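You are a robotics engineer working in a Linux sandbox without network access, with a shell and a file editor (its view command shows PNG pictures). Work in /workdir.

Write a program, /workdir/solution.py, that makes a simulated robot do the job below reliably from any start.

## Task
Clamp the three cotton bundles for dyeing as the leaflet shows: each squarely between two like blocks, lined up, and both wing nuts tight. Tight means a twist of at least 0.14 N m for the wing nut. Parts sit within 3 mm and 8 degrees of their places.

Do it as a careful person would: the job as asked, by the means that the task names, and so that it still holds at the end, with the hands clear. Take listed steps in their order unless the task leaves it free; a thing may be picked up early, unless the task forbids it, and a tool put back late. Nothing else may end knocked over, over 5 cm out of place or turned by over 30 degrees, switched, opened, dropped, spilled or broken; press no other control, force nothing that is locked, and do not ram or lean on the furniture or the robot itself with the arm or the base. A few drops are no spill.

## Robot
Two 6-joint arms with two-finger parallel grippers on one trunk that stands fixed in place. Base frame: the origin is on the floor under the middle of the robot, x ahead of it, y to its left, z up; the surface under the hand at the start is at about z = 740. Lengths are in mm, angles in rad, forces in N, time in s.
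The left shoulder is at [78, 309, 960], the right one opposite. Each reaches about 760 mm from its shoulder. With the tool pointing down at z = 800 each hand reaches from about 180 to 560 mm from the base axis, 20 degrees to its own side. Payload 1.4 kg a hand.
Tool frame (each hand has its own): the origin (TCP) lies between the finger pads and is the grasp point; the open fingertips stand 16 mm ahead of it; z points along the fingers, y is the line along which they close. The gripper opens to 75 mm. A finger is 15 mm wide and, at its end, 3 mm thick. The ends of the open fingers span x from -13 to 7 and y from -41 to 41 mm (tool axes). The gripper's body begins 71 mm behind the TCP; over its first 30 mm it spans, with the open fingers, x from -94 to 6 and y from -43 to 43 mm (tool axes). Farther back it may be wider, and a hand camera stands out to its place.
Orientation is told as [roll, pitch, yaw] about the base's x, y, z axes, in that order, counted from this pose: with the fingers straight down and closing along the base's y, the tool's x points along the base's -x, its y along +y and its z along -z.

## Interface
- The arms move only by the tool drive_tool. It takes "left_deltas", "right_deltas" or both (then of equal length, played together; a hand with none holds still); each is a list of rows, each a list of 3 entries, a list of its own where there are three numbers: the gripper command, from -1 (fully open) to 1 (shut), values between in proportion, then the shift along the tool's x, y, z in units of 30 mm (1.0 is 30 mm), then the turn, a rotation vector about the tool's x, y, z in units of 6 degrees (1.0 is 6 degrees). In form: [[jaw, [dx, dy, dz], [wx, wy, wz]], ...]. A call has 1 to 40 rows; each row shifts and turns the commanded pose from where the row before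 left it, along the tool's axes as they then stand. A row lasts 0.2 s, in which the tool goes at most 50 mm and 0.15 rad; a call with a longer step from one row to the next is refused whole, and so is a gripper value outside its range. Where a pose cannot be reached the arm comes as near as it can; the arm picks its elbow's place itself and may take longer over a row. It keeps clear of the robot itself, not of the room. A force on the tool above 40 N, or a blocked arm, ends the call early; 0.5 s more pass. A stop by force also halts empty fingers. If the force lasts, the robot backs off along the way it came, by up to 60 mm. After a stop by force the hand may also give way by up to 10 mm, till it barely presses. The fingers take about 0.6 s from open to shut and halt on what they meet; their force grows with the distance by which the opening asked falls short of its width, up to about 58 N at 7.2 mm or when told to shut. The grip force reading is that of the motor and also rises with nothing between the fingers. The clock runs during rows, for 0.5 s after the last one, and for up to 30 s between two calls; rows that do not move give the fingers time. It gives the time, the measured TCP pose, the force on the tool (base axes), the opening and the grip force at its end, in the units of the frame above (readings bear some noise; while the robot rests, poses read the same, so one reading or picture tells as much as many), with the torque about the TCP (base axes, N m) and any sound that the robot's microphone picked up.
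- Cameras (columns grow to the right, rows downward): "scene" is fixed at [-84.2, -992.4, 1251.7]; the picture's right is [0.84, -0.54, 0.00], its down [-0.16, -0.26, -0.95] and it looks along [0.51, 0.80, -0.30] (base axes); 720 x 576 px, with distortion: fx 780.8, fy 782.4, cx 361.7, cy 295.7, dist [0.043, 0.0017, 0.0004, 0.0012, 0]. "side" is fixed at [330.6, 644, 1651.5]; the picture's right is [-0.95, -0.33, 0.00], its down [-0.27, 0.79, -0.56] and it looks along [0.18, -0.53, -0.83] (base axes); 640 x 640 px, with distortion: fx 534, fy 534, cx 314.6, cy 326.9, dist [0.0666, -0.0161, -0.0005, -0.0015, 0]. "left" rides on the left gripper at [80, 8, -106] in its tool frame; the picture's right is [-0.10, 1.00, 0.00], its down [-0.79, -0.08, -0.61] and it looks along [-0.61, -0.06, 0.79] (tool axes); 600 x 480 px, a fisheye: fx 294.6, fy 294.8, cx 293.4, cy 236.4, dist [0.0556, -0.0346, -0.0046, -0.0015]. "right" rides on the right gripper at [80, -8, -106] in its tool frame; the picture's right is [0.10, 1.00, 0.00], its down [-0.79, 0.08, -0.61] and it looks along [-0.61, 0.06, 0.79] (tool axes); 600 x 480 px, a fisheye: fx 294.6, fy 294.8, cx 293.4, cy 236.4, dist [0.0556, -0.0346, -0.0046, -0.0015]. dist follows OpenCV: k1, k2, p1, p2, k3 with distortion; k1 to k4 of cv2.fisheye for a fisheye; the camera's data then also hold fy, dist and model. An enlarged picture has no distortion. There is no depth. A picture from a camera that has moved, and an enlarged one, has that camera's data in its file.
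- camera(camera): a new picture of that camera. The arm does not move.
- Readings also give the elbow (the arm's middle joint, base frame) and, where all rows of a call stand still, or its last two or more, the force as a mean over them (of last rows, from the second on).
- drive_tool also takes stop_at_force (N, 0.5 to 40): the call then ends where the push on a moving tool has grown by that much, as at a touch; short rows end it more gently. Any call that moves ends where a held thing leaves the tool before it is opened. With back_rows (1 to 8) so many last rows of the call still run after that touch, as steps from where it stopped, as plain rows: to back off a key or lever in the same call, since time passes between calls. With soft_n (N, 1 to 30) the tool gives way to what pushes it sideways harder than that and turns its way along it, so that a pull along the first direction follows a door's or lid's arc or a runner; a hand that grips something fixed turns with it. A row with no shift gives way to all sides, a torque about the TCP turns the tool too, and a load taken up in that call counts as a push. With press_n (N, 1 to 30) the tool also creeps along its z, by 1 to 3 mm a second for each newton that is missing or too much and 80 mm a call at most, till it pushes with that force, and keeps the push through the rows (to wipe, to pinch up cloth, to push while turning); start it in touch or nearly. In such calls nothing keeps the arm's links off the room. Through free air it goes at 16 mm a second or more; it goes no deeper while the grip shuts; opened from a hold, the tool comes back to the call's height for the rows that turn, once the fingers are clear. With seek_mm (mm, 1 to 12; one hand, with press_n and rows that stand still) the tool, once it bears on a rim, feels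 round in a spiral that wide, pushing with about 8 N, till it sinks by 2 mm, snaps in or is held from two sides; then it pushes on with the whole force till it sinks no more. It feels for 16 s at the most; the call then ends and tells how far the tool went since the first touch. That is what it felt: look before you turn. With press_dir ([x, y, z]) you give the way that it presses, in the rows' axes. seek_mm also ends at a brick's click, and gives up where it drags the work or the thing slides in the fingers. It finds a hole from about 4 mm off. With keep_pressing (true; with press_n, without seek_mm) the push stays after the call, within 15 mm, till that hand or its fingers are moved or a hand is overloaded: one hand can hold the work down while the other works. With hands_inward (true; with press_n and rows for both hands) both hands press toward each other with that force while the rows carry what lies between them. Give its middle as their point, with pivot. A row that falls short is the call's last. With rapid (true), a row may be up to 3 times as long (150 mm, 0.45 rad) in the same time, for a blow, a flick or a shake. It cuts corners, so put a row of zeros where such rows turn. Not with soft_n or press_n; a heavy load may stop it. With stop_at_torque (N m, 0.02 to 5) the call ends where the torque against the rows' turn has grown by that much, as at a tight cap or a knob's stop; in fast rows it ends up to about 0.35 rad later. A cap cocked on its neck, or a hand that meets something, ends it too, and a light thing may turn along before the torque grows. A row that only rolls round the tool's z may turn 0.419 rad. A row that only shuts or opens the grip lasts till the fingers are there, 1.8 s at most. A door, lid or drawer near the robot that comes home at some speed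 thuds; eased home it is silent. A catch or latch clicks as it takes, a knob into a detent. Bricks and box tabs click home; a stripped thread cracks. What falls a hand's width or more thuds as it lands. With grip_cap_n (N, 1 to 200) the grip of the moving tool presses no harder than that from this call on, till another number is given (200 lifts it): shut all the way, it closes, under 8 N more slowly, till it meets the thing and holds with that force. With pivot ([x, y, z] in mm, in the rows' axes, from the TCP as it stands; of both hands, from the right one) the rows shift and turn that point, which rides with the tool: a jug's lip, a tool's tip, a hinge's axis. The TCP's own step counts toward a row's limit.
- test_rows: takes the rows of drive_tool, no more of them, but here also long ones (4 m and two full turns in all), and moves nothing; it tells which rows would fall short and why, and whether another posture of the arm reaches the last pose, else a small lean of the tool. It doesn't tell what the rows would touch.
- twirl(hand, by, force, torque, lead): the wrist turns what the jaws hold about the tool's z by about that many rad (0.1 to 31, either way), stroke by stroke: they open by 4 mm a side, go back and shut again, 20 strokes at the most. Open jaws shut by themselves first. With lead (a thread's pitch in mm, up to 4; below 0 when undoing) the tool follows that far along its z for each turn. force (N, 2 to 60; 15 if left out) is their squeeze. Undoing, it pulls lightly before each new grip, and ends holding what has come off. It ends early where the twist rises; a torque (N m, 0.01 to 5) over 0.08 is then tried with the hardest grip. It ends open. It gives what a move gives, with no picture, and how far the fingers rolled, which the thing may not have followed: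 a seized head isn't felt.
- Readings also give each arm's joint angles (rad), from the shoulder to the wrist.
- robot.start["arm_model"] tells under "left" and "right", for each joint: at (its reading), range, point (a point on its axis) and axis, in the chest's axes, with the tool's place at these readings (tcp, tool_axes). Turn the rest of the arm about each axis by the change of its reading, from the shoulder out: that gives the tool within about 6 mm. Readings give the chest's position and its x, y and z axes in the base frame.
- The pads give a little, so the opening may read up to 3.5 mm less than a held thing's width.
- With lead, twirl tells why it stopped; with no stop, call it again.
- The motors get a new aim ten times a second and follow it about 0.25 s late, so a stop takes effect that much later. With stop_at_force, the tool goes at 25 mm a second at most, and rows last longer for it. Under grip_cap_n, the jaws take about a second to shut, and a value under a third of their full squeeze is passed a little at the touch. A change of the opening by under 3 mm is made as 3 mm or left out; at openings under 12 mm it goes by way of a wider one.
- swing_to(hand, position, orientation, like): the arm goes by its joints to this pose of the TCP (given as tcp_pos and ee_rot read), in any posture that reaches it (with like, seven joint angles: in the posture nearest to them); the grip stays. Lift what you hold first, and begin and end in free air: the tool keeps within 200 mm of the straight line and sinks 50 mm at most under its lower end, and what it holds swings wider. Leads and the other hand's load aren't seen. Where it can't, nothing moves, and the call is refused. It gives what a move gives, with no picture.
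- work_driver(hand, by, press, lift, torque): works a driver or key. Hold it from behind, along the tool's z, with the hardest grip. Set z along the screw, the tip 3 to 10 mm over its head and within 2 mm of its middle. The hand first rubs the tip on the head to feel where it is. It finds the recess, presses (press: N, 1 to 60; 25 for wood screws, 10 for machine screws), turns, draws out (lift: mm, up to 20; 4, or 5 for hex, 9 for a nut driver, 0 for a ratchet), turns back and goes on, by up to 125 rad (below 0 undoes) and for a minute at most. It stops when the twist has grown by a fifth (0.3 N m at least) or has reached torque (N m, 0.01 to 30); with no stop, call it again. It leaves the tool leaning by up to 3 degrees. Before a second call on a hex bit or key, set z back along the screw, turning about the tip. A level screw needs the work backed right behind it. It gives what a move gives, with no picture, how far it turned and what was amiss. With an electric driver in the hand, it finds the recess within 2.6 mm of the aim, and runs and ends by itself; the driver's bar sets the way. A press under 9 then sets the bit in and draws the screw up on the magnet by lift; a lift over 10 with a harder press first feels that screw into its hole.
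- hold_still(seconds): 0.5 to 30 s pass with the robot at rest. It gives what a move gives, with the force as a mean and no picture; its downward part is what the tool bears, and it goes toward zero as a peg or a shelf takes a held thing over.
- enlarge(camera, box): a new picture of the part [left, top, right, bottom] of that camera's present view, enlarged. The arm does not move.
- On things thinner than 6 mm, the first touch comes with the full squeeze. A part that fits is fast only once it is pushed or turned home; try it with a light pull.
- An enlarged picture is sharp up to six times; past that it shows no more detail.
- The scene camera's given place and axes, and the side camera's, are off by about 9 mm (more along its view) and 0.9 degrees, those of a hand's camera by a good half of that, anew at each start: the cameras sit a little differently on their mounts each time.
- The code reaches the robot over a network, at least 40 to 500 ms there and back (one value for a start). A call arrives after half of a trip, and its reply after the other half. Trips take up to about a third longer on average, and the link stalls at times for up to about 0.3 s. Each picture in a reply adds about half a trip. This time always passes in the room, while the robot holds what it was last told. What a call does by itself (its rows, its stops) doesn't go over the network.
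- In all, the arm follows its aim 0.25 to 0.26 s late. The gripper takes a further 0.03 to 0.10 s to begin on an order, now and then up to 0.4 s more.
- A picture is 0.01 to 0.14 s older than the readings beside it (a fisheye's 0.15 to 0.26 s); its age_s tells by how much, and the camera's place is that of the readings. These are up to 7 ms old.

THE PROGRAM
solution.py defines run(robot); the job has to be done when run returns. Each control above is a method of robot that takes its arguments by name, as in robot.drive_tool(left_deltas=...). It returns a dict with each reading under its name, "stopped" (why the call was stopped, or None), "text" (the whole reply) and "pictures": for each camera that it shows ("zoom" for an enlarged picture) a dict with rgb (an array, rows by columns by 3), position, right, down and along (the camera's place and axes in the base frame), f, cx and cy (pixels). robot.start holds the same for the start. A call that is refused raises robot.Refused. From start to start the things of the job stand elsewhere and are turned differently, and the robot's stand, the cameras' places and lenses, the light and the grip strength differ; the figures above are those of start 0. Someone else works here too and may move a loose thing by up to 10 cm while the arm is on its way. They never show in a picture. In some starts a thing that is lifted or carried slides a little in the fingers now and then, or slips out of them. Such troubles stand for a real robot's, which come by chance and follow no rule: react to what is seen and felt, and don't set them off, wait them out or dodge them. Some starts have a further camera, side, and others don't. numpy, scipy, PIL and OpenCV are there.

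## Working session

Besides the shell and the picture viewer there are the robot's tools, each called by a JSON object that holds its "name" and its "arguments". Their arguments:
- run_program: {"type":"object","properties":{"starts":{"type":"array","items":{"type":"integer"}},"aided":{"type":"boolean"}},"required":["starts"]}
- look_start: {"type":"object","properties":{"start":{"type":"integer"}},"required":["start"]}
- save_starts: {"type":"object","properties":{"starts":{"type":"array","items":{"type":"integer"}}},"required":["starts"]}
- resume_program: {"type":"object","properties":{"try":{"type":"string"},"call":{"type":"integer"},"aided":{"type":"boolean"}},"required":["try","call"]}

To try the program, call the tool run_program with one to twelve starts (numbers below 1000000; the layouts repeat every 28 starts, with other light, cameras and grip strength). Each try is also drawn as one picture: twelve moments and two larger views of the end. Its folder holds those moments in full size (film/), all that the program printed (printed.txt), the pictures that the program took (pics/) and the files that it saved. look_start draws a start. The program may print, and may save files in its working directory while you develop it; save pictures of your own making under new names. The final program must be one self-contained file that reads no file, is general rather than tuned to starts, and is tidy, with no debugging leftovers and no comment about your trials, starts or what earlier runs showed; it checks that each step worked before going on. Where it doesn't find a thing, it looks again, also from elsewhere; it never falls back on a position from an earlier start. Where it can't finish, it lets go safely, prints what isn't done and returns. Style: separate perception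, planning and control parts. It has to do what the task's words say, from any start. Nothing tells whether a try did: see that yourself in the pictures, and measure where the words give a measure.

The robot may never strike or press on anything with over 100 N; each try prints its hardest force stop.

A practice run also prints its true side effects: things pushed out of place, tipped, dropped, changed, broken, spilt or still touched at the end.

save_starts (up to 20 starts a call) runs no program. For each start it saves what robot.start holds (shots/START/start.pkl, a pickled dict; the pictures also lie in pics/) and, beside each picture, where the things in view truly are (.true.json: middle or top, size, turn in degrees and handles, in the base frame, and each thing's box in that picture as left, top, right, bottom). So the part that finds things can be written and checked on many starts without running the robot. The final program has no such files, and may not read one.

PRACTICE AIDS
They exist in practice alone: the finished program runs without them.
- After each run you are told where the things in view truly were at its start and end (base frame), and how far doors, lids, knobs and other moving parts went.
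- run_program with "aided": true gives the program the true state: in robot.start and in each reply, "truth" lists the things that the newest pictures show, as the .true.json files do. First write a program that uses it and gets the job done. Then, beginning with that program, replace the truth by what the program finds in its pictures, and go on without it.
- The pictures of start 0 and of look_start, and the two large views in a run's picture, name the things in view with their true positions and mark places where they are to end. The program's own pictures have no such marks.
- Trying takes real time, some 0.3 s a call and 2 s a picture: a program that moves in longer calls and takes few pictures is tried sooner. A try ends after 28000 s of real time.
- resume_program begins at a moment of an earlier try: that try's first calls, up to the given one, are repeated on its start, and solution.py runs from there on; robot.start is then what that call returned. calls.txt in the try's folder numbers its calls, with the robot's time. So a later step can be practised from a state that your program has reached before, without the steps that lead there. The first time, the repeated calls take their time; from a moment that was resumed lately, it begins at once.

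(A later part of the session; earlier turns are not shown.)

View /workdir/runs/092_start350/film.png

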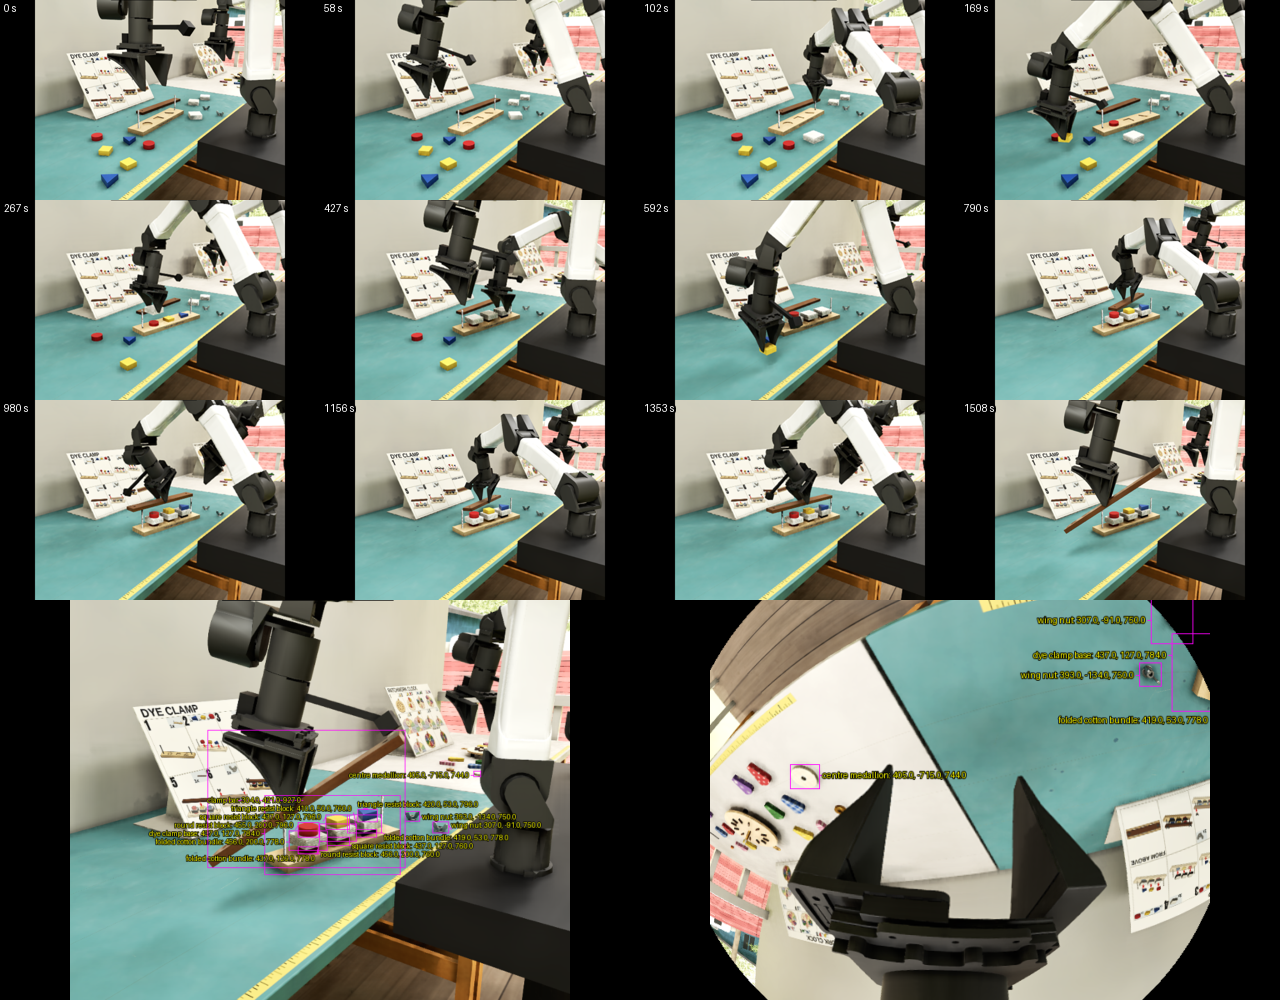

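```bash
cd /workdir; L=runs/092_start350/log.txt; sed -n '944,1075p' $L | cut -c1-215
```

```text
[384 686s]   measure #630 triangle 5 OK sup 0.92 shown 1.00 d 301 (0.1 0.1 -0.1|-0.3 0.7 0.3) onbase est (76.7 -4.4 48.0 yaw -120.0 tilt 0.1) true (77.4 -5.2 48.0 yaw -0.0 tilt 0.0) 0
[384 686s]   measure #631 bundle 8 OK sup 0.90 shown 0.80 d 319 (0.0 -0.3 -0.4|-0.2 -0.1 -0.0) onbase est (76.1 0.5 28.4 yaw -179.6 tilt 0.6) true (76.4 0.8 28.0 yaw -180.0 tilt 0.0) 0
[385 686s]   adopt #632 nut 11 OK sup 0.68 shown 1.00 d 410 (-5.8 -0.4 2.8|0.4 0.7 -92.4) err [-1.6 -7.4  0. ] 2.0
[385 686s] CHECKPOINT fill 
[385 686s] > supply bar 
[385 686s] > bring bar9  
[385 686s] CHECKPOINT draw_in bar9  
[386 706s] drive_tool left 17  [317.6, 417.9, 936.9] F [1.26, 0.86, 0.55] T [0.03, 0.01, 0.01] w 75.0 0.0 J -0.43 0.01 0.00 1.98 0.93 1.57 0.03 
[387 712s] drive_tool right 25  [625.6, -69.2, 801.3] F [-0.21, -0.04, 0.67] T [-0.01, 0.03, 0.02] w 63.8 0.1 J 0.30 1.16 0.00 0.83 0.69 1.50 1.44 
[388 712s]   measure #634 bar 9 OK sup 0.94 shown 0.43 d 168 (54.0 -0.8 -1.0|-0.0 -0.4 -0.9) err [-3.2 19.4 -0.1] 0.2
[389 717s] drive_tool right 10  [625.5, -18.9, 798.6] F [-0.61, -0.29, 0.13] T [0.01, -0.02, 0.01] w 63.8 0.1 J 0.39 1.27 0.00 0.64 0.76 1.55 1.54 
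[390 717s]   measure #635 bar 9 OK sup 1.00 shown 0.42 d 167 (0.4 -0.7 -0.3|0.1 0.5 -0.2) err [-2.3 19.9 -0.1] -0.0
[391 724s] drive_tool right 6 {'grip_cap_n': 20} [625.6, -20.3, 797.0] F [0.57, 0.32, 0.02] T [-0.01, 0.01, 0.01] w 0.0 6.9 J 0.38 1.27 0.00 0.65 0.76 1.55 1.54 
[391 724s] TROUBLE in draw_in the arm is too short for that
[391 724s] TROUBLE in bring the arm is too short for that
[391 724s] TROUBLE in supply the arm is too short for that
[391 724s] TROUBLE in fill the arm is too short for that
[391 724s] > recover
[392 726s] drive_tool right 3  [625.6, -20.2, 797.1] F [0.17, -0.21, 0.0] T [0.03, 0.02, 0.01] w 14.0 0.0 J 0.38 1.27 0.00 0.65 0.76 1.55 1.54 
[392 726s] CHECKPOINT fill 
[392 726s] > supply bar 
[392 726s] > bring bar9  
[392 726s] CHECKPOINT draw_in bar9  
[393 741s] drive_tool right 5  [625.4, -16.3, 797.5] F [3.23, 1.19, -0.47] T [0.0, 0.01, -0.02] w 62.4 0.0 J 0.38 1.16 0.00 0.91 0.51 1.52 1.50 
[394 741s]   measure #637 bar 9 OK sup 0.99 shown 0.43 d 165 (-0.1 -0.5 -0.2|-0.3 0.3 -0.1) err [-2.  19.9 -0.1] -0.3
[395 750s] drive_tool right 6 {'grip_cap_n': 20} [626.2, -16.3, 798.6] F [-0.41, -0.05, -0.24] T [0.02, 0.0, -0.01] w 0.0 2.3 J 0.38 1.16 0.00 0.90 0.51 1.52 1.50 
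[396 753s] drive_tool right 15  [550.6, 28.0, 757.7] F [-0.05, -0.05, 0.31] T [-0.01, -0.02, -0.05] w 0.0 2.7 J 0.50 1.19 0.00 0.93 0.65 1.53 1.50 
[397 755s] drive_tool right 6  [546.7, 25.0, 798.9] F [0.13, -0.14, -0.72] T [-0.05, -0.01, -0.03] w 0.0 2.4 J 0.50 1.11 0.00 0.90 0.77 1.53 1.49 
[398 757s] drive_tool right 6  [545.9, 23.4, 842.3] F [1.65, 0.8, -0.69] T [-0.03, -0.02, 0.01] w 0.0 2.8 J 0.50 1.07 0.00 0.82 0.90 1.53 1.49 
[399 759s] drive_tool right 3  [545.2, 24.4, 844.3] F [0.27, -0.01, -0.49] T [0.0, -0.04, 0.02] w 75.0 0.0 J 0.50 1.06 0.00 0.83 0.89 1.53 1.49 
[400 759s]   measure #640 bar 9 OK sup 0.97 shown 0.43 d 212 (-0.8 2.1 1.9|0.3 -0.2 11.8) err [-15.2  29.    0. ] -0.1
[400 759s]   measure #641 base 10 FAIL sup 0.46 shown 0.15 d 222 (4.4 10.4 -0.1|0.1 -1.3 -2.1) 
[400 759s] CHECKPOINT fill 
[400 759s] > supply bar 
[400 759s] > take bar9 left
[401 770s] drive_tool right 27  [324.9, -385.7, 935.9] F [0.95, 0.01, 0.17] T [0.01, 0.05, -0.01] w 75.0 0.1 J -0.33 0.01 0.00 1.98 0.94 1.56 0.05 
[402 776s] drive_tool left 26  [520.5, 10.0, 809.0] F [-3.45, 2.1, 0.2] T [0.01, 0.04, 0.01] w 62.2 0.1 J 0.52 1.10 0.00 0.83 0.94 1.23 -0.86 
[403 776s]   measure #642 bar 9 OK sup 0.98 shown 0.74 d 189 (-13.2 -7.5 0.9|1.0 -0.0 1.9) err [-9.6 20.6  0.1] 2.0
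[403 776s]   measure #643 base 10 OK sup 0.79 shown 0.25 d 155 (4.0 -4.7 -1.5|0.5 -0.7 0.0) err [-8.1 15.   0.7] 1.3
[403 776s]   measure #644 bundle 8 OK sup 0.83 shown 0.58 d 159 (-0.6 0.2 -1.0|0.5 0.4 -0.3) onbase est (76.1 0.6 28.3 yaw -179.6 tilt 0.6) true (76.4 0.8 28.0 yaw -180.0 tilt 0.0) 0
[403 776s]   measure #645 triangle 5 OK sup 0.98 shown 0.91 d 149 (0.3 0.4 0.7|0.6 -0.8 0.3) onbase est (76.8 -4.6 48.3 yaw -120.0 tilt 0.0) true (77.4 -5.2 48.0 yaw -0.0 tilt 0.0) 0
[404 781s] drive_tool left 9  [528.7, -5.0, 806.9] F [-0.68, 0.74, 0.28] T [0.0, 0.01, 0.0] w 62.2 0.0 J 0.53 1.24 0.00 0.57 1.06 1.24 -0.82 
[405 781s]   measure #646 bar 9 OK sup 0.98 shown 0.71 d 176 (-0.9 0.3 0.4|0.6 -0.2 0.0) err [-6.4 20.4  0.1] 1.3
[405 781s]   measure #647 base 10 OK sup 0.81 shown 0.25 d 156 (-0.6 -0.0 0.5|0.2 -0.1 0.1) err [-7.5 15.6  0.6] 1.2
[405 781s]   measure #648 bundle 8 OK sup 0.85 shown 0.49 d 155 (-0.6 0.2 -1.2|0.1 0.4 -0.4) onbase est (76.2 0.6 28.3 yaw -179.7 tilt 0.6) true (76.4 0.8 28.0 yaw -180.0 tilt 0.0) 0
[405 781s]   measure #649 triangle 5 OK sup 0.98 shown 0.54 d 145 (-0.1 0.4 -0.0|0.2 -0.3 0.4) onbase est (76.9 -4.6 48.3 yaw -120.0 tilt 0.0) true (77.4 -5.2 48.0 yaw -0.0 tilt 0.0) 0
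[406 785s] drive_tool left 6  [530.4, -4.1, 761.7] F [-2.61, 1.3, 0.29] T [0.03, -0.01, 0.0] w 62.2 0.0 J 0.53 1.30 0.00 0.62 0.95 1.23 -0.82 
[407 787s] drive_tool left 6 {'grip_cap_n': 55} [531.1, -4.3, 761.7] F [1.42, -0.95, 1.58] T [0.04, 0.06, 0.01] w 39.2 54.0 J 0.53 1.29 0.00 0.64 0.94 1.23 -0.82 
[408 789s] drive_tool left 6  [526.9, -0.4, 806.3] F [-3.09, 1.35, -0.88] T [0.03, -0.03, -0.02] w 39.2 54.0 J 0.53 1.23 0.00 0.58 1.07 1.23 -0.82 
[409 789s]   measure #650 bar 9 OK sup 0.96 shown 0.67 d 146 (-1.5 -0.1 -0.4|0.2 0.0 0.4) onbase est (103.9 121.8 43.6 yaw -157.6 tilt 1.2) true (108.1 122.1 43.0 yaw -158.0 tilt 0.0) 0
[410 789s] VERDICT ro(1 -1|0) sq(0 -1|0) tr(0 0|-1) bu(1 -1|0) bu(0 -1|0) bu(0 1|0) ro(1 -2|-0) sq(0 -1|-1) tr(1 -1|0)
[410 789s] > fit_bar bar9 bar
[411 794s] drive_tool left 15  [433.1, 132.3, 871.0] F [-1.9, 1.06, -0.88] T [0.02, -0.01, 0.02] w 39.2 54.3 J 0.34 0.56 0.00 1.52 1.01 1.11 -1.44 
[412 802s] drive_tool right 30  [361.2, -101.4, 1056.5] F [1.53, 0.66, 1.39] T [-0.01, 0.01, 0.01] w 75.0 0.0 J 0.44 0.09 0.00 1.49 1.14 1.07 -0.80 
[413 802s]   measure #651 base 10 FAIL sup 0.41 shown 0.41 d 546 (-1.6 19.7 0.6|-2.8 -1.0 -2.2) 
[413 802s]   measure #652 bar 9 FAIL sup 0.42 shown 0.30 d 464 (-7.7 -18.9 19.7|-0.2 0.7 -2.2) 
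[414 802s]   measure #653 base 10 FAIL sup 0.44 shown 0.10 d 540 (15.0 21.3 -9.1|1.1 -1.7 -2.2) 
[414 802s]   measure #654 bar 9 OK sup 0.88 shown 0.53 d 448 (-39.1 -16.3 -3.3|0.3 1.4 -2.1) onbase est (2.1 -0.0 111.7 yaw -179.9 tilt 0.6) true (3.0 -3.3 111.0 yaw -180.0 tilt 0.0) 2
[415 809s] drive_tool right 17  [286.3, 100.9, 929.3] F [0.23, 0.74, 0.78] T [-0.01, 0.0, 0.04] w 75.0 0.1 J 1.18 0.39 0.00 1.65 0.56 2.05 0.62 
[416 809s]   measure #655 base 10 FAIL sup 0.39 shown 0.25 d 363 (3.6 8.3 12.6|0.2 0.0 -0.4) 
[416 809s]   measure #656 bar 9 OK sup 0.63 shown 0.36 d 319 (-3.6 -13.3 2.4|-1.2 1.1 -0.5) onbase est (3.1 0.9 112.2 yaw -179.9 tilt 0.9) true (3.0 -3.3 111.0 yaw -180.0 tilt 0.0) 2
[417 809s]   measure #657 base 10 FAIL sup 0.33 shown 0.21 d 366 (9.3 5.2 1.9|-1.4 -0.0 -0.8) 
[417 809s]   measure #659 bar 9 OK sup 0.66 shown 0.34 d 314 (-10.1 -5.5 -2.3|-0.2 0.3 -0.6) onbase est (13.9 1.9 111.9 yaw 180.0 tilt 0.9) true (3.0 -3.3 111.0 yaw -180.0 tilt 0.0) 2
[417 809s]   watch [13.9  2.  22.5] [13.9  1.9 26.4] ) true (3.0 -3.3 111.0 yaw -180.0 tilt 0.0) 2
[418 814s] drive_tool left 9  [434.9, 144.3, 854.0] F [0.0, 0.12, -0.38] T [0.03, 0.0, 0.04] w 38.9 53.5 J 0.30 0.59 0.00 1.56 0.98 1.10 -1.47 
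[419 814s]   measure #660 base 10 FAIL sup 0.43 shown 0.24 d 370 (1.1 1.7 2.8|-1.5 -0.2 -0.8) 
[419 814s]   measure #661 bar 9 OK sup 0.69 shown 0.45 d 326 (0.3 -1.1 -1.0|-0.2 0.0 0.1) onbase est (1.8 0.3 94.7 yaw -179.7 tilt 1.4) true (-8.9 -5.5 94.0 yaw -179.0 tilt 0.0) 2
[420 814s]   measure #662 base 10 FAIL sup 0.37 shown 0.18 d 367 (-1.5 -1.6 6.6|-1.1 0.9 0.3) 
[420 814s]   measure #663 bar 9 OK sup 0.66 shown 0.35 d 327 (0.1 -2.6 -1.1|0.0 0.2 -0.5) onbase est (1.0 1.6 93.9 yaw -179.9 tilt 1.4) true (-8.9 -5.5 94.0 yaw -180.0 tilt 0.0) 2
[421 820s] drive_tool right 17  [359.3, -108.2, 1052.0] F [2.16, 1.11, 1.33] T [-0.01, 0.04, -0.01] w 75.0 0.1 J 0.44 0.08 0.00 1.50 1.15 1.10 -0.77 
[422 820s]   measure #664 base 10 FAIL sup 0.45 shown 0.40 d 554 (-3.9 5.9 -11.2|0.0 -0.7 0.4) 
[422 820s]   measure #665 bar 9 OK sup 0.54 shown 0.37 d 482 (0.0 0.6 11.0|-0.3 -0.2 0.3) onbase est (0.7 1.8 94.1 yaw -179.8 tilt 1.8) true (-8.9 -5.5 94.0 yaw -180.0 tilt 0.0) 2
[423 820s]   measure #666 base 10 OK sup 0.77 shown 0.11 d 541 (-0.6 8.1 7.6|1.6 1.0 0.2) err [-4.2 12.8  0.6] 1.0
[423 820s]   measure #667 bar 9 OK sup 0.82 shown 0.45 d 482 (-5.7 0.8 1.0|-1.1 1.2 0.4) onbase est (1.1 -4.2 92.7 yaw -179.7 tilt 2.8) true (-8.9 -5.5 94.0 yaw -180.0 tilt 0.0) 2
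[423 820s]   watch [ 1.2 -4.8 -1. ] [ 0.9 -3.5 11.4] ) true (-8.9 -5.5 94.0 yaw -180.0 tilt 0.0) 2
[424 824s] drive_tool left 5  [439.2, 144.8, 855.3] F [-2.08, 0.55, -0.69] T [0.0, -0.01, 0.01] w 38.9 53.9 J 0.31 0.59 0.00 1.54 0.98 1.12 -1.47 
[425 824s]   measure #668 base 10 OK sup 0.63 shown 0.36 d 542 (-1.9 0.0 6.6|0.4 0.9 0.3) err [-4.1 13.3  1.1] 1.0
[425 824s]   measure #669 bar 9 OK sup 0.50 shown 0.39 d 485 (-3.7 -0.3 3.5|-0.1 0.7 0.1) onbase est (3.1 0.7 92.0 yaw 179.9 tilt 2.8) true (-11.1 -0.9 95.0 yaw -180.0 tilt 0.0) 1
[426 824s]   measure #670 base 10 OK sup 0.77 shown 0.13 d 541 (3.9 -0.2 5.1|0.2 0.4 0.1) err [-4.3 13.1  1.1] 1.0
[426 824s]   measure #671 bar 9 OK sup 0.72 shown 0.41 d 483 (-5.1 0.2 4.1|-0.6 -0.1 -0.1) onbase est (2.7 0.9 92.1 yaw 179.8 tilt 2.7) true (-11.1 -0.9 95.0 yaw -180.0 tilt 0.0) 1
[427 830s] drive_tool right 17  [295.1, 102.0, 936.1] F [-0.12, 0.35, 0.94] T [-0.04, 0.01, 0.03] w 75.0 0.1 J 1.17 0.39 0.00 1.63 0.55 2.07 0.60 
[428 830s]   measure #672 base 10 FAIL sup 0.39 shown 0.24 d 367 (-0.5 -3.4 0.9|-1.9 -0.4 0.7) 
[428 830s]   measure #673 bar 9 OK sup 0.69 shown 0.47 d 324 (-1.4 -3.0 -0.8|-0.0 -0.7 -0.1) onbase est (2.7 0.8 92.1 yaw 179.8 tilt 2.6) true (-11.1 -0.9 95.0 yaw -180.0 tilt 0.0) 1
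[429 830s]   measure #674 base 10 FAIL sup 0.26 shown 0.19 d 365 (1.6 -5.0 1.6|-1.6 -0.6 1.1) 
[429 830s]   measure #675 bar 9 OK sup 0.66 shown 0.36 d 323 (-0.1 -1.7 -0.4|-0.0 -0.0 -0.3) onbase est (2.2 0.8 91.7 yaw 179.8 tilt 2.6) true (-11.1 -0.9 95.0 yaw -180.0 tilt 0.0) 1
[429 830s]   watch [ 2.3  1.3 -1.6] [ 2.1  0.3 10.1]  true (-11.1 -0.9 95.0 yaw -180.0 tilt 0.0) 1
[430 834s] drive_tool left 5  [438.2, 145.9, 859.7] F [-0.78, 0.39, 0.11] T [-0.01, 0.02, -0.02] w 38.9 53.8 J 0.31 0.58 0.00 1.54 0.99 1.14 -1.46 
[431 834s]   measure #676 base 10 FAIL sup 0.38 shown 0.25 d 370 (0.9 -3.0 -2.2|-1.7 -1.4 0.5) 
[431 834s]   measure #677 bar 9 OK sup 0.70 shown 0.44 d 323 (0.7 -1.6 -0.2|0.1 -0.2 0.2) onbase est (0.7 -0.1 96.2 yaw 179.9 tilt 1.3) true (-11.8 -2.1 99.0 yaw -180.0 tilt 0.0) 1
[432 834s]   measure #678 base 10 FAIL sup 0.21 shown 0.18 d 370 (0.6 -2.9 -2.4|-1.5 -1.1 0.8) 
[432 834s]   measure #679 bar 9 OK sup 0.68 shown 0.37 d 321 (-0.1 0.1 0.3|0.1 -0.1 -0.0) onbase est (0.7 -0.1 96.3 yaw 179.9 tilt 1.2) true (-11.8 -2.1 99.0 yaw -180.0 tilt 0.0) 1
[433 840s] drive_tool right 17  [365.1, -105.4, 1046.5] F [0.91, 0.65, 1.21] T [-0.02, 0.01, -0.05] w 75.0 0.1 J 0.43 0.07 0.00 1.54 1.08 1.10 -0.77 
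[434 840s]   measure #680 base 10 OK sup 0.64 shown 0.36 d 531 (0.4 -0.9 9.9|-2.0 0.5 0.3) err [-3.3 12.2  1.1] 1.2
[434 840s]   measure #681 bar 9 FAIL sup 0.47 shown 0.37 d 478 (-1.5 0.7 2.8|0.0 0.2 0.1) 
[435 840s]   measure #682 base 10 OK sup 0.73 shown 0.13 d 534 (3.2 0.3 2.5|-0.1 -0.2 0.0) err [-3.3 12.1  1.1] 1.2
[435 840s]   measure #683 bar 9 OK sup 0.78 shown 0.44 d 476 (-4.7 0.7 1.6|-0.3 0.9 0.0) onbase est (1.5 -1.4 95.2 yaw 179.8 tilt 1.7) true (-11.8 -2.1 99.0 yaw -180.0 tilt 0.0) 1
[435 840s]   watch [ 1.6 -0.9  3.9] [ 1.5 -1.8 11.5]  true (-11.8 -2.1 99.0 yaw -180.0 tilt 0.0) 1
[436 843s] drive_tool left 5  [440.5, 147.4, 849.0] F [-2.14, 0.15, -0.61] T [-0.02, 0.0, 0.01] w 38.9 54.7 J 0.31 0.61 0.00 1.54 0.97 1.14 -1.47 
[437 843s]   measure #684 base 10 OK sup 0.65 shown 0.37 d 535 (2.1 0.3 2.0|-0.0 -0.0 0.1) err [-2.9 12.   1.3] 1.3
[437 843s]   measure #685 bar 9 OK sup 0.53 shown 0.43 d 485 (-1.8 0.6 2.8|0.0 -0.1 -0.1) onbase est (-1.1 -0.5 85.0 yaw 179.8 tilt 1.9) true (-12.1 -1.2 88.0 yaw -180.0 tilt 0.0) 0
[438 843s]   measure #686 base 10 OK sup 0.76 shown 0.12 d 534 (2.5 -0.2 2.2|0.2 -0.1 0.0) err [-3.  12.   1.2] 1.4
[438 843s]   measure #687 bar 9 OK sup 0.71 shown 0.39 d 482 (-5.2 -0.0 2.7|-0.3 0.7 -0.3) onbase est (-0.3 -0.1 84.6 yaw 179.7 tilt 2.3) true (-12.1 -1.2 88.0 yaw -180.0 tilt 0.0) 0
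[439 849s] drive_tool right 17  [292.0, 101.7, 938.3] F [-0.1, -1.16, -0.16] T [0.0, -0.01, 0.01] w 75.0 0.1 J 1.17 0.38 0.00 1.64 0.55 2.08 0.62 
[440 849s]   measure #688 base 10 FAIL sup 0.43 shown 0.25 d 371 (-0.3 -6.3 -0.5|-1.5 -0.8 0.8) 
[440 849s]   measure #689 bar 9 OK sup 0.70 shown 0.47 d 331 (-2.3 -1.7 -1.0|-0.0 -1.0 -0.1) onbase est (-0.3 -0.1 84.6 yaw 179.7 tilt 2.2) true (-12.4 -0.2 88.0 yaw -180.0 tilt 0.0) 0
[441 849s]   measure #690 base 10 FAIL sup 0.22 shown 0.21 d 370 (-1.5 -6.9 -0.0|-1.4 -0.5 1.7) 
[441 849s]   measure #692 bar 9 OK sup 0.95 shown 0.33 d 321 (-18.5 -0.8 0.0|0.2 -0.6 0.6) onbase est (15.6 -0.1 85.2 yaw 179.7 tilt 1.8) true (-12.4 -0.2 88.0 yaw -180.0 tilt 0.0) 0
[441 849s]   watch [15.7  0.5 -6.4] [15.6 -0.7  1.8]  true (-12.4 -0.2 88.0 yaw -180.0 tilt 0.0) 0
[442 853s] drive_tool left 6  [443.8, 162.3, 846.5] F [-0.28, -0.33, -0.5] T [-0.01, 0.0, -0.02] w 38.9 53.6 J 0.28 0.60 0.00 1.56 0.96 1.16 -1.50 
[443 853s]   measure #693 base 10 FAIL sup 0.47 shown 0.23 d 370 (0.5 -6.9 -0.1|-1.4 -1.1 1.2) 
[443 853s]   measure #694 bar 9 OK sup 0.88 shown 0.45 d 330 (-5.0 -0.7 -0.9|-0.2 -0.6 1.8) onbase est (6.2 -0.1 82.8 yaw -179.6 tilt 0.8) true (-27.6 -1.2 86.0 yaw -180.0 tilt 0.0) 1
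[444 853s]   measure #695 base 10 FAIL sup 0.22 shown 0.19 d 373 (-1.4 -4.4 -1.9|-1.4 -0.7 1.3) 
[444 853s]   measure #696 bar 9 OK sup 0.95 shown 0.35 d 327 (0.2 0.4 -0.1|0.3 -0.0 0.3) onbase est (6.4 -0.7 83.0 yaw -179.5 tilt 0.7) true (-27.6 -1.2 86.0 yaw -180.0 tilt 0.0) 1
[445 859s] drive_tool right 17  [361.4, -105.1, 1050.3] F [2.25, 0.76, 1.23] T [-0.03, 0.01, -0.02] w 75.0 0.0 J 0.43 0.07 0.00 1.53 1.11 1.09 -0.77 
[446 859s]   measure #697 base 10 OK sup 0.68 shown 0.35 d 537 (-0.2 -0.5 4.2|-0.3 0.2 -0.0) err [-2.5 11.6  1.1] 1.5
[446 859s]   measure #698 bar 9 OK sup 0.89 shown 0.45 d 477 (-5.2 0.2 5.0|-0.5 -1.1 -0.6) onbase est (7.9 -1.1 83.3 yaw -179.8 tilt 0.8) true (-27.6 -1.2 86.0 yaw -180.0 tilt 0.0) 1
[447 859s]   measure #699 base 10 OK sup 0.73 shown 0.13 d 537 (1.7 -0.3 1.9|0.0 0.0 0.1) err [-2.2 11.8  1.2] 1.5
[447 859s]   measure #700 bar 9 OK sup 0.87 shown 0.38 d 477 (-2.9 -0.1 5.2|-0.0 -1.1 -0.2) onbase est (7.2 -0.9 84.2 yaw -179.9 tilt 0.8) true (-27.6 -1.2 86.0 yaw -180.0 tilt 0.0) 1
[447 859s]   watch [ 7.2 -1.  -2.7] [ 7.2 -0.7 -3.8]  true (-27.6 -1.2 86.0 yaw -180.0 tilt 0.0) 1
[448 863s] drive_tool left 5  [446.6, 168.1, 839.6] F [-1.21, -1.81, 2.34] T [0.24, -0.05, 0.0] w 38.9 54.0 J 0.26 0.63 0.00 1.55 0.97 1.16 -1.51 
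[449 863s]   measure #701 base 10 OK sup 0.68 shown 0.35 d 536 (1.5 0.0 0.9|-0.3 -0.4 -0.0) err [-2.1 11.7  1.3] 1.5
[449 863s]   measure #702 bar 9 OK sup 0.61 shown 0.45 d 492 (3.1 0.0 0.2|-0.4 -0.9 -0.3) onbase est (-0.2 -0.3 77.6 yaw -179.9 tilt 0.8) true (-34.2 0.2 80.0 yaw -180.0 tilt 0.0) 5
[450 863s]   measure #703 base 10 OK sup 0.72 shown 0.13 d 537 (0.3 -0.2 0.1|0.0 -0.1 0.0) err [-2.2 11.7  1.3] 1.5
[450 863s]   measure #704 bar 9 OK sup 0.81 shown 0.38 d 492 (3.7 -0.1 1.5|-0.1 -2.2 -0.1) onbase est (-2.9 -0.1 79.5 yaw -180.0 tilt 2.6) true (-34.2 0.2 80.0 yaw -180.0 tilt 0.0) 5
[451 869s] drive_tool right 17  [294.7, 100.0, 935.6] F [0.07, 0.22, 0.3] T [-0.05, 0.02, 0.0] w 75.0 0.0 J 1.16 0.38 0.00 1.66 0.53 2.07 0.61 
[452 869s]   measure #705 base 10 FAIL sup 0.40 shown 0.26 d 367 (-0.6 -5.6 0.4|-1.2 -0.6 0.6) 
[452 869s]   measure #706 bar 9 OK sup 0.89 shown 0.42 d 330 (-3.8 0.1 -2.9|-0.3 -1.1 0.2) onbase est (-3.0 -0.2 79.4 yaw -180.0 tilt 2.8) true (-34.2 0.2 79.0 yaw -180.0 tilt 0.0) 5
[453 869s]   measure #707 base 10 FAIL sup 0.32 shown 0.18 d 366 (2.2 -3.2 1.9|-1.2 -0.6 1.1) 
[453 869s]   measure #708 bar 9 OK sup 0.91 shown 0.32 d 330 (0.1 -0.6 0.3|-0.2 -0.5 0.0) onbase est (-3.2 -0.2 79.4 yaw -180.0 tilt 2.9) true (-34.2 0.2 79.0 yaw -180.0 tilt 0.0) 5
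[453 869s]   watch [-3.  -0.2 -1.6] [ -3.4  -0.1 -14.6] ) true (-34.2 0.2 79.0 yaw -180.0 tilt 0.0) 5
[454 874s] drive_tool left 10  [447.6, 169.0, 866.8] F [-0.66, -0.24, -1.64] T [0.0, -0.01, 0.01] w 38.9 53.8 J 0.26 0.60 0.00 1.48 1.07 1.16 -1.51 
[455 874s]   measure #709 base 10 FAIL sup 0.45 shown 0.23 d 368 (1.4 -1.7 0.2|-0.7 -1.2 0.7) 
```

```bash
cd /workdir; L=runs/092_start350/log.txt; sed -n '1300,1345p;1628,1652p' $L | cut -c1-215
```

```text
[578 1112s]   measure #877 base 10 OK sup 0.66 shown 0.37 d 539 (0.5 0.8 0.6|-0.0 0.1 -0.1) err [-1.8 11.1  1.7] 1.1
[578 1112s]   measure #878 bar 9 OK sup 0.89 shown 0.43 d 483 (-1.6 -0.4 2.0|-0.0 -0.4 -0.2) onbase est (1.3 -0.7 87.5 yaw 179.4 tilt 0.6) true (-32.3 0.7 88.0 yaw -180.0 tilt 0.0) 1
[579 1112s]   measure #879 base 10 OK sup 0.74 shown 0.13 d 538 (0.3 -0.5 0.3|-0.0 -0.0 0.1) err [-1.9 11.1  1.7] 1.2
[579 1112s]   measure #880 bar 9 OK sup 0.83 shown 0.40 d 483 (-0.9 0.1 1.1|0.1 -0.1 -0.1) onbase est (1.3 -0.6 87.7 yaw 179.4 tilt 0.5) true (-32.3 0.7 88.0 yaw -180.0 tilt 0.0) 1
[579 1112s]   watch [ 1.3  0.8 -1. ] [ 1.3 -2.1  1.4] ) true (-32.3 0.7 88.0 yaw -180.0 tilt 0.0) 1
[580 1117s] drive_tool left 10  [447.1, 169.6, 872.1] F [0.46, 0.0, -1.37] T [0.01, -0.01, -0.02] w 38.9 53.7 J 0.10 0.72 0.00 1.37 1.26 0.77 -1.75 
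[580 1117s] TROUBLE in fit_bar the bar does not go over the studs
[580 1117s] TROUBLE in supply the bar does not go over the studs
[580 1117s] TROUBLE in fill the bar does not go over the studs
[580 1117s] > recover
[580 1117s] > set_down bar9 
[581 1120s] drive_tool left 13  [521.1, 43.6, 805.4] F [-0.48, 0.14, -0.18] T [0.01, -0.01, 0.0] w 38.9 53.5 J 0.35 0.90 0.00 1.34 0.48 0.86 -0.87 
[582 1120s]   measure #881 bundle 8 OK sup 0.81 shown 0.35 d 159 (0.5 2.5 -1.8|0.1 0.1 -0.6) onbase est (76.2 0.6 28.3 yaw -179.7 tilt 0.6) true (75.4 0.5 28.0 yaw -180.0 tilt 0.0) 0
[582 1120s]   measure #882 triangle 5 OK sup 0.77 shown 0.88 d 158 (-0.7 2.8 -0.5|0.9 -0.5 -0.1) onbase est (76.9 -4.6 48.2 yaw -120.0 tilt 0.1) true (76.4 -5.4 48.0 yaw -0.0 tilt 0.0) 0
[582 1120s]   measure #883 square 1 OK sup 0.87 shown 0.36 d 94 (0.4 0.8 0.4|-0.0 -0.7 -0.0) onbase est (0.0 -0.2 48.1 yaw -91.4 tilt 0.4) true (0.3 -1.0 48.0 yaw -1.0 tilt 0.0) 0
[583 1120s]   measure #884 bar 9 FAIL sup 0.31 shown 0.87 d 176 (3.9 0.6 -3.0|0.5 -0.9 -0.4) 
[584 1120s]   measure #885 bar 9 FAIL sup 0.35 shown 0.86 d 176 (3.6 0.9 -3.0|0.9 -0.9 -0.5) 
[585 1124s] drive_tool left 5  [520.6, 42.1, 765.9] F [1.5, 1.0, 6.9] T [0.49, 0.12, 0.06] w 38.9 54.0 J 0.35 0.97 0.00 1.38 0.36 0.87 -0.86 
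[586 1126s] drive_tool left 8 {'stop_at_force': 12} [521.3, 40.7, 766.1] F [1.9, -0.6, 1.1] T [0.22, 0.08, 0.02] w 38.9 53.7 J 0.35 0.97 0.00 1.38 0.35 0.85 -0.86 stopped in row 7 (left hand): the force on the tool 
[587 1128s] drive_tool left 3  [520.5, 40.8, 765.6] F [0.9, -0.18, 0.8] T [-0.01, 0.0, -0.01] w 52.1 0.0 J 0.35 0.97 0.00 1.39 0.34 0.85 -0.86 
[588 1130s] drive_tool left 6  [519.3, 40.8, 808.0] F [1.3, -0.14, -1.36] T [-0.02, 0.01, -0.02] w 52.1 0.1 J 0.35 0.88 0.00 1.37 0.45 0.85 -0.86 
[588 1130s] CHECKPOINT fill 
[588 1130s] > supply bar 
[588 1130s] > take bar9 left
[589 1137s] drive_tool right 30  [322.3, -394.1, 937.3] F [0.81, -0.01, 0.49] T [0.05, 0.02, -0.01] w 75.0 0.0 J -0.35 0.00 0.00 1.98 0.94 1.57 0.05 
[590 1140s] drive_tool left 12  [527.8, 1.0, 809.4] F [-2.78, 1.82, 0.12] T [0.0, 0.0, 0.01] w 61.9 0.1 J 0.52 1.20 0.00 0.62 1.04 1.23 -0.81 
[591 1140s]   measure #887 bar 9 OK sup 0.96 shown 0.63 d 151 (37.1 1.5 6.9|2.9 -3.3 -0.6) err [ 2.  -8.1 -7.2] -0.1
[591 1140s]   measure #888 base 10 OK sup 0.80 shown 0.23 d 156 (1.1 0.6 -4.2|0.6 -0.2 -0.4) err [ 0.1 -0.7 -0.1] 0.8
[591 1140s]   measure #889 bundle 8 OK sup 0.86 shown 0.50 d 156 (-0.4 0.2 -1.2|0.2 0.5 -0.5) onbase est (76.2 0.6 28.2 yaw -179.7 tilt 0.6) true (75.4 0.5 28.0 yaw -180.0 tilt 0.0) 0
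[591 1140s]   measure #890 triangle 5 OK sup 0.98 shown 0.64 d 146 (0.3 0.2 -0.1|0.4 0.0 0.2) onbase est (76.9 -4.6 48.2 yaw -120.0 tilt 0.1) true (76.4 -5.4 48.0 yaw -0.0 tilt 0.0) 0
[592 1147s] drive_tool left 10  [523.1, 26.7, 807.7] F [-1.59, 1.05, 0.67] T [-0.01, 0.0, 0.01] w 61.9 0.1 J 0.50 1.15 0.00 0.74 1.04 1.26 -0.86 
[593 1147s]   measure #891 bar 9 OK sup 0.97 shown 0.70 d 170 (7.0 0.7 3.3|2.5 -0.2 0.1) err [ 1.3 -6.7 -6. ] 0.1
[593 1147s]   measure #892 base 10 OK sup 0.81 shown 0.25 d 158 (0.4 -0.5 -0.7|-0.3 0.2 -0.2) err [-0.2 -0.2 -0.8] 0.8
[593 1147s]   measure #893 bundle 8 OK sup 0.83 shown 0.68 d 167 (0.3 0.2 0.2|0.2 0.2 -0.4) onbase est (76.2 0.6 28.2 yaw -179.7 tilt 0.6) true (75.4 0.5 28.0 yaw -180.0 tilt 0.0) 0
[593 1147s]   measure #894 triangle 5 OK sup 0.97 shown 1.00 d 158 (0.3 0.5 -0.6|0.4 0.1 0.2) onbase est (76.8 -4.6 48.2 yaw -120.0 tilt 0.1) true (76.4 -5.4 48.0 yaw -0.0 tilt 0.0) 0
[594 1151s] drive_tool left 6  [523.1, 27.9, 766.5] F [0.11, -0.02, 0.6] T [0.06, 0.0, 0.0] w 61.9 0.0 J 0.49 1.21 0.00 0.77 0.96 1.25 -0.86 
[595 1153s] drive_tool left 6 {'grip_cap_n': 55} [523.3, 27.9, 766.0] F [1.51, -0.99, 1.93] T [0.01, 0.03, 0.02] w 39.8 54.1 J 0.49 1.22 0.00 0.77 0.95 1.25 -0.87 
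[596 1155s] drive_tool left 6  [522.8, 30.2, 808.2] F [-2.0, 0.72, -1.26] T [0.0, -0.03, -0.04] w 39.8 53.8 J 0.49 1.18 0.00 0.67 1.10 1.25 -0.87 
[597 1155s]   measure #895 bar 9 OK sup 0.91 shown 0.68 d 141 (4.0 -0.1 2.5|0.2 -0.0 -0.0) onbase est (73.8 108.6 48.7 yaw -157.7 tilt 3.7) true (68.1 105.2 50.0 yaw -158.0 tilt 0.0) 6
[598 1155s] VERDICT ro(-0 -2|0) sq(0 -1|0) tr(-1 -0|-1) bu(1 -1|0) bu(0 -1|0) bu(-1 1|0) ro(1 -2|0) sq(0 -1|-1) tr(0 -1|0)
[598 1155s] > fit_bar bar9 bar
[599 1160s] drive_tool left 13  [439.5, 132.3, 873.9] F [-0.08, 0.49, -0.28] T [-0.02, 0.04, -0.02] w 39.8 54.3 J 0.33 0.60 0.00 1.46 1.06 1.11 -1.44 
[600 1166s] drive_tool right 26  [348.2, -174.9, 1057.1] F [1.18, 0.14, 1.25] T [0.01, 0.0, -0.01] w 75.0 0.0 J 0.18 -0.07 0.00 1.66 1.19 0.92 -0.99 
[601 1166s]   measure #896 base 10 OK sup 0.54 shown 0.45 d 589 (2.7 1.6 -0.5|-0.2 -0.3 -0.2) err [-0.2 -0.1 -0.8] 0.8
[601 1166s]   measure #897 bar 9 OK sup 0.54 shown 0.37 d 528 (-5.4 3.7 -0.1|0.8 0.4 0.3) onbase est (-0.4 0.1 114.7 yaw -179.8 tilt 1.0) true (-10.7 1.3 116.0 yaw -179.0 tilt 0.0) 5
[602 1166s]   measure #898 base 10 OK sup 0.76 shown 0.09 d 590 (0.4 -0.3 0.3|-0.0 0.0 0.0) err [ 0.1 -0.  -0.8] 0.8
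[756 1468s] drive_tool left 37  [447.6, 157.7, 844.2] F [2.74, -0.33, 4.55] T [0.57, -0.1, -0.07] w 39.2 51.1 J 0.10 0.81 0.00 1.38 1.22 0.68 -1.76 
[757 1468s]   measure #1110 base 10 OK sup 0.63 shown 0.33 d 592 (0.8 0.0 0.4|-0.2 -0.1 0.0) err [ 3.1 -1.8 -0.2] 1.0
[757 1468s]   measure #1111 bar 9 OK sup 0.88 shown 0.47 d 545 (-0.7 -0.4 -0.1|-0.3 -1.2 -0.2) onbase est (-0.1 0.1 88.6 yaw 179.9 tilt 0.7) true (-32.3 4.8 88.0 yaw -180.0 tilt 0.0) 3
[758 1468s]   measure #1112 base 10 OK sup 0.74 shown 0.09 d 592 (0.0 -0.1 0.0|0.0 0.0 0.0) err [ 3.  -1.7 -0.2] 1.0
[758 1468s]   measure #1113 bar 9 OK sup 0.80 shown 0.51 d 546 (-0.1 -0.3 -0.4|-0.1 0.2 -0.1) onbase est (-0.1 0.4 88.2 yaw 179.8 tilt 0.8) true (-32.3 4.8 88.0 yaw -180.0 tilt 0.0) 3
[759 1475s] drive_tool right 19  [305.8, 99.3, 937.6] F [-0.05, 0.02, 1.06] T [-0.01, 0.02, 0.0] w 75.0 0.1 J 1.13 0.43 0.00 1.54 0.64 2.03 0.63 
[760 1475s]   measure #1114 base 10 FAIL sup 0.43 shown 0.23 d 366 (-0.6 -4.3 -1.4|-0.6 0.0 -0.0) 
[760 1475s]   measure #1115 bar 9 OK sup 0.89 shown 0.43 d 324 (1.2 -0.2 -0.9|0.1 -0.1 0.4) onbase est (-0.4 0.4 88.0 yaw 179.8 tilt 0.8) true (-32.3 4.8 88.0 yaw -180.0 tilt 0.0) 3
[761 1475s]   measure #1116 base 10 FAIL sup 0.31 shown 0.19 d 367 (-2.7 -3.9 -0.6|-0.4 0.2 0.1) 
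[761 1475s]   measure #1117 bar 9 OK sup 0.91 shown 0.26 d 324 (0.1 -0.5 -0.2|-0.0 -0.0 0.0) onbase est (-0.5 0.4 88.0 yaw 179.8 tilt 0.8) true (-32.3 4.8 88.0 yaw -180.0 tilt 0.0) 3
[761 1475s]   watch [-0.5  0.9 -1.2] [-0.5 -0.1  2.1] ) true (-32.3 4.8 88.0 yaw -180.0 tilt 0.0) 3
[762 1479s] drive_tool left 10  [446.2, 157.3, 869.8] F [0.15, 0.04, -1.72] T [0.01, 0.0, 0.0] w 38.9 49.6 J 0.10 0.77 0.00 1.33 1.30 0.68 -1.76 
[762 1479s] TROUBLE in fit_bar the bar does not go over the studs
[762 1479s] TROUBLE in supply the bar does not go over the studs
[762 1479s] TROUBLE in fill the bar does not go over the studs
[762 1479s] > recover
[762 1479s] > set_down bar9 
[763 1482s] drive_tool left 14  [520.1, 57.9, 822.4] F [2.4, -0.8, -1.0] T [-0.03, 0.04, 0.01] w 38.9 49.8 J 0.30 0.84 0.00 1.42 0.43 0.76 -0.86  left hand out of reach, approached as far as the arm can: row 10 (row
[763 1482s] TROUBLE in set_down the arm did not get there
[763 1482s] TROUBLE in recover the arm did not get there
[763 1482s] > recover
[763 1482s] > set_down bar9 
[764 1483s] drive_tool left 5  [519.6, 58.6, 821.5] F [0.5, -0.1, -1.0] T [-0.01, 0.04, 0.01] w 38.9 49.5 J 0.30 0.84 0.00 1.43 0.43 0.76 -0.86  left hand out of reach, approached as far as the arm can: row 1 (row 1
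[764 1483s] TROUBLE in set_down the arm did not get there
[764 1483s] TROUBLE in recover the arm did not get there
```

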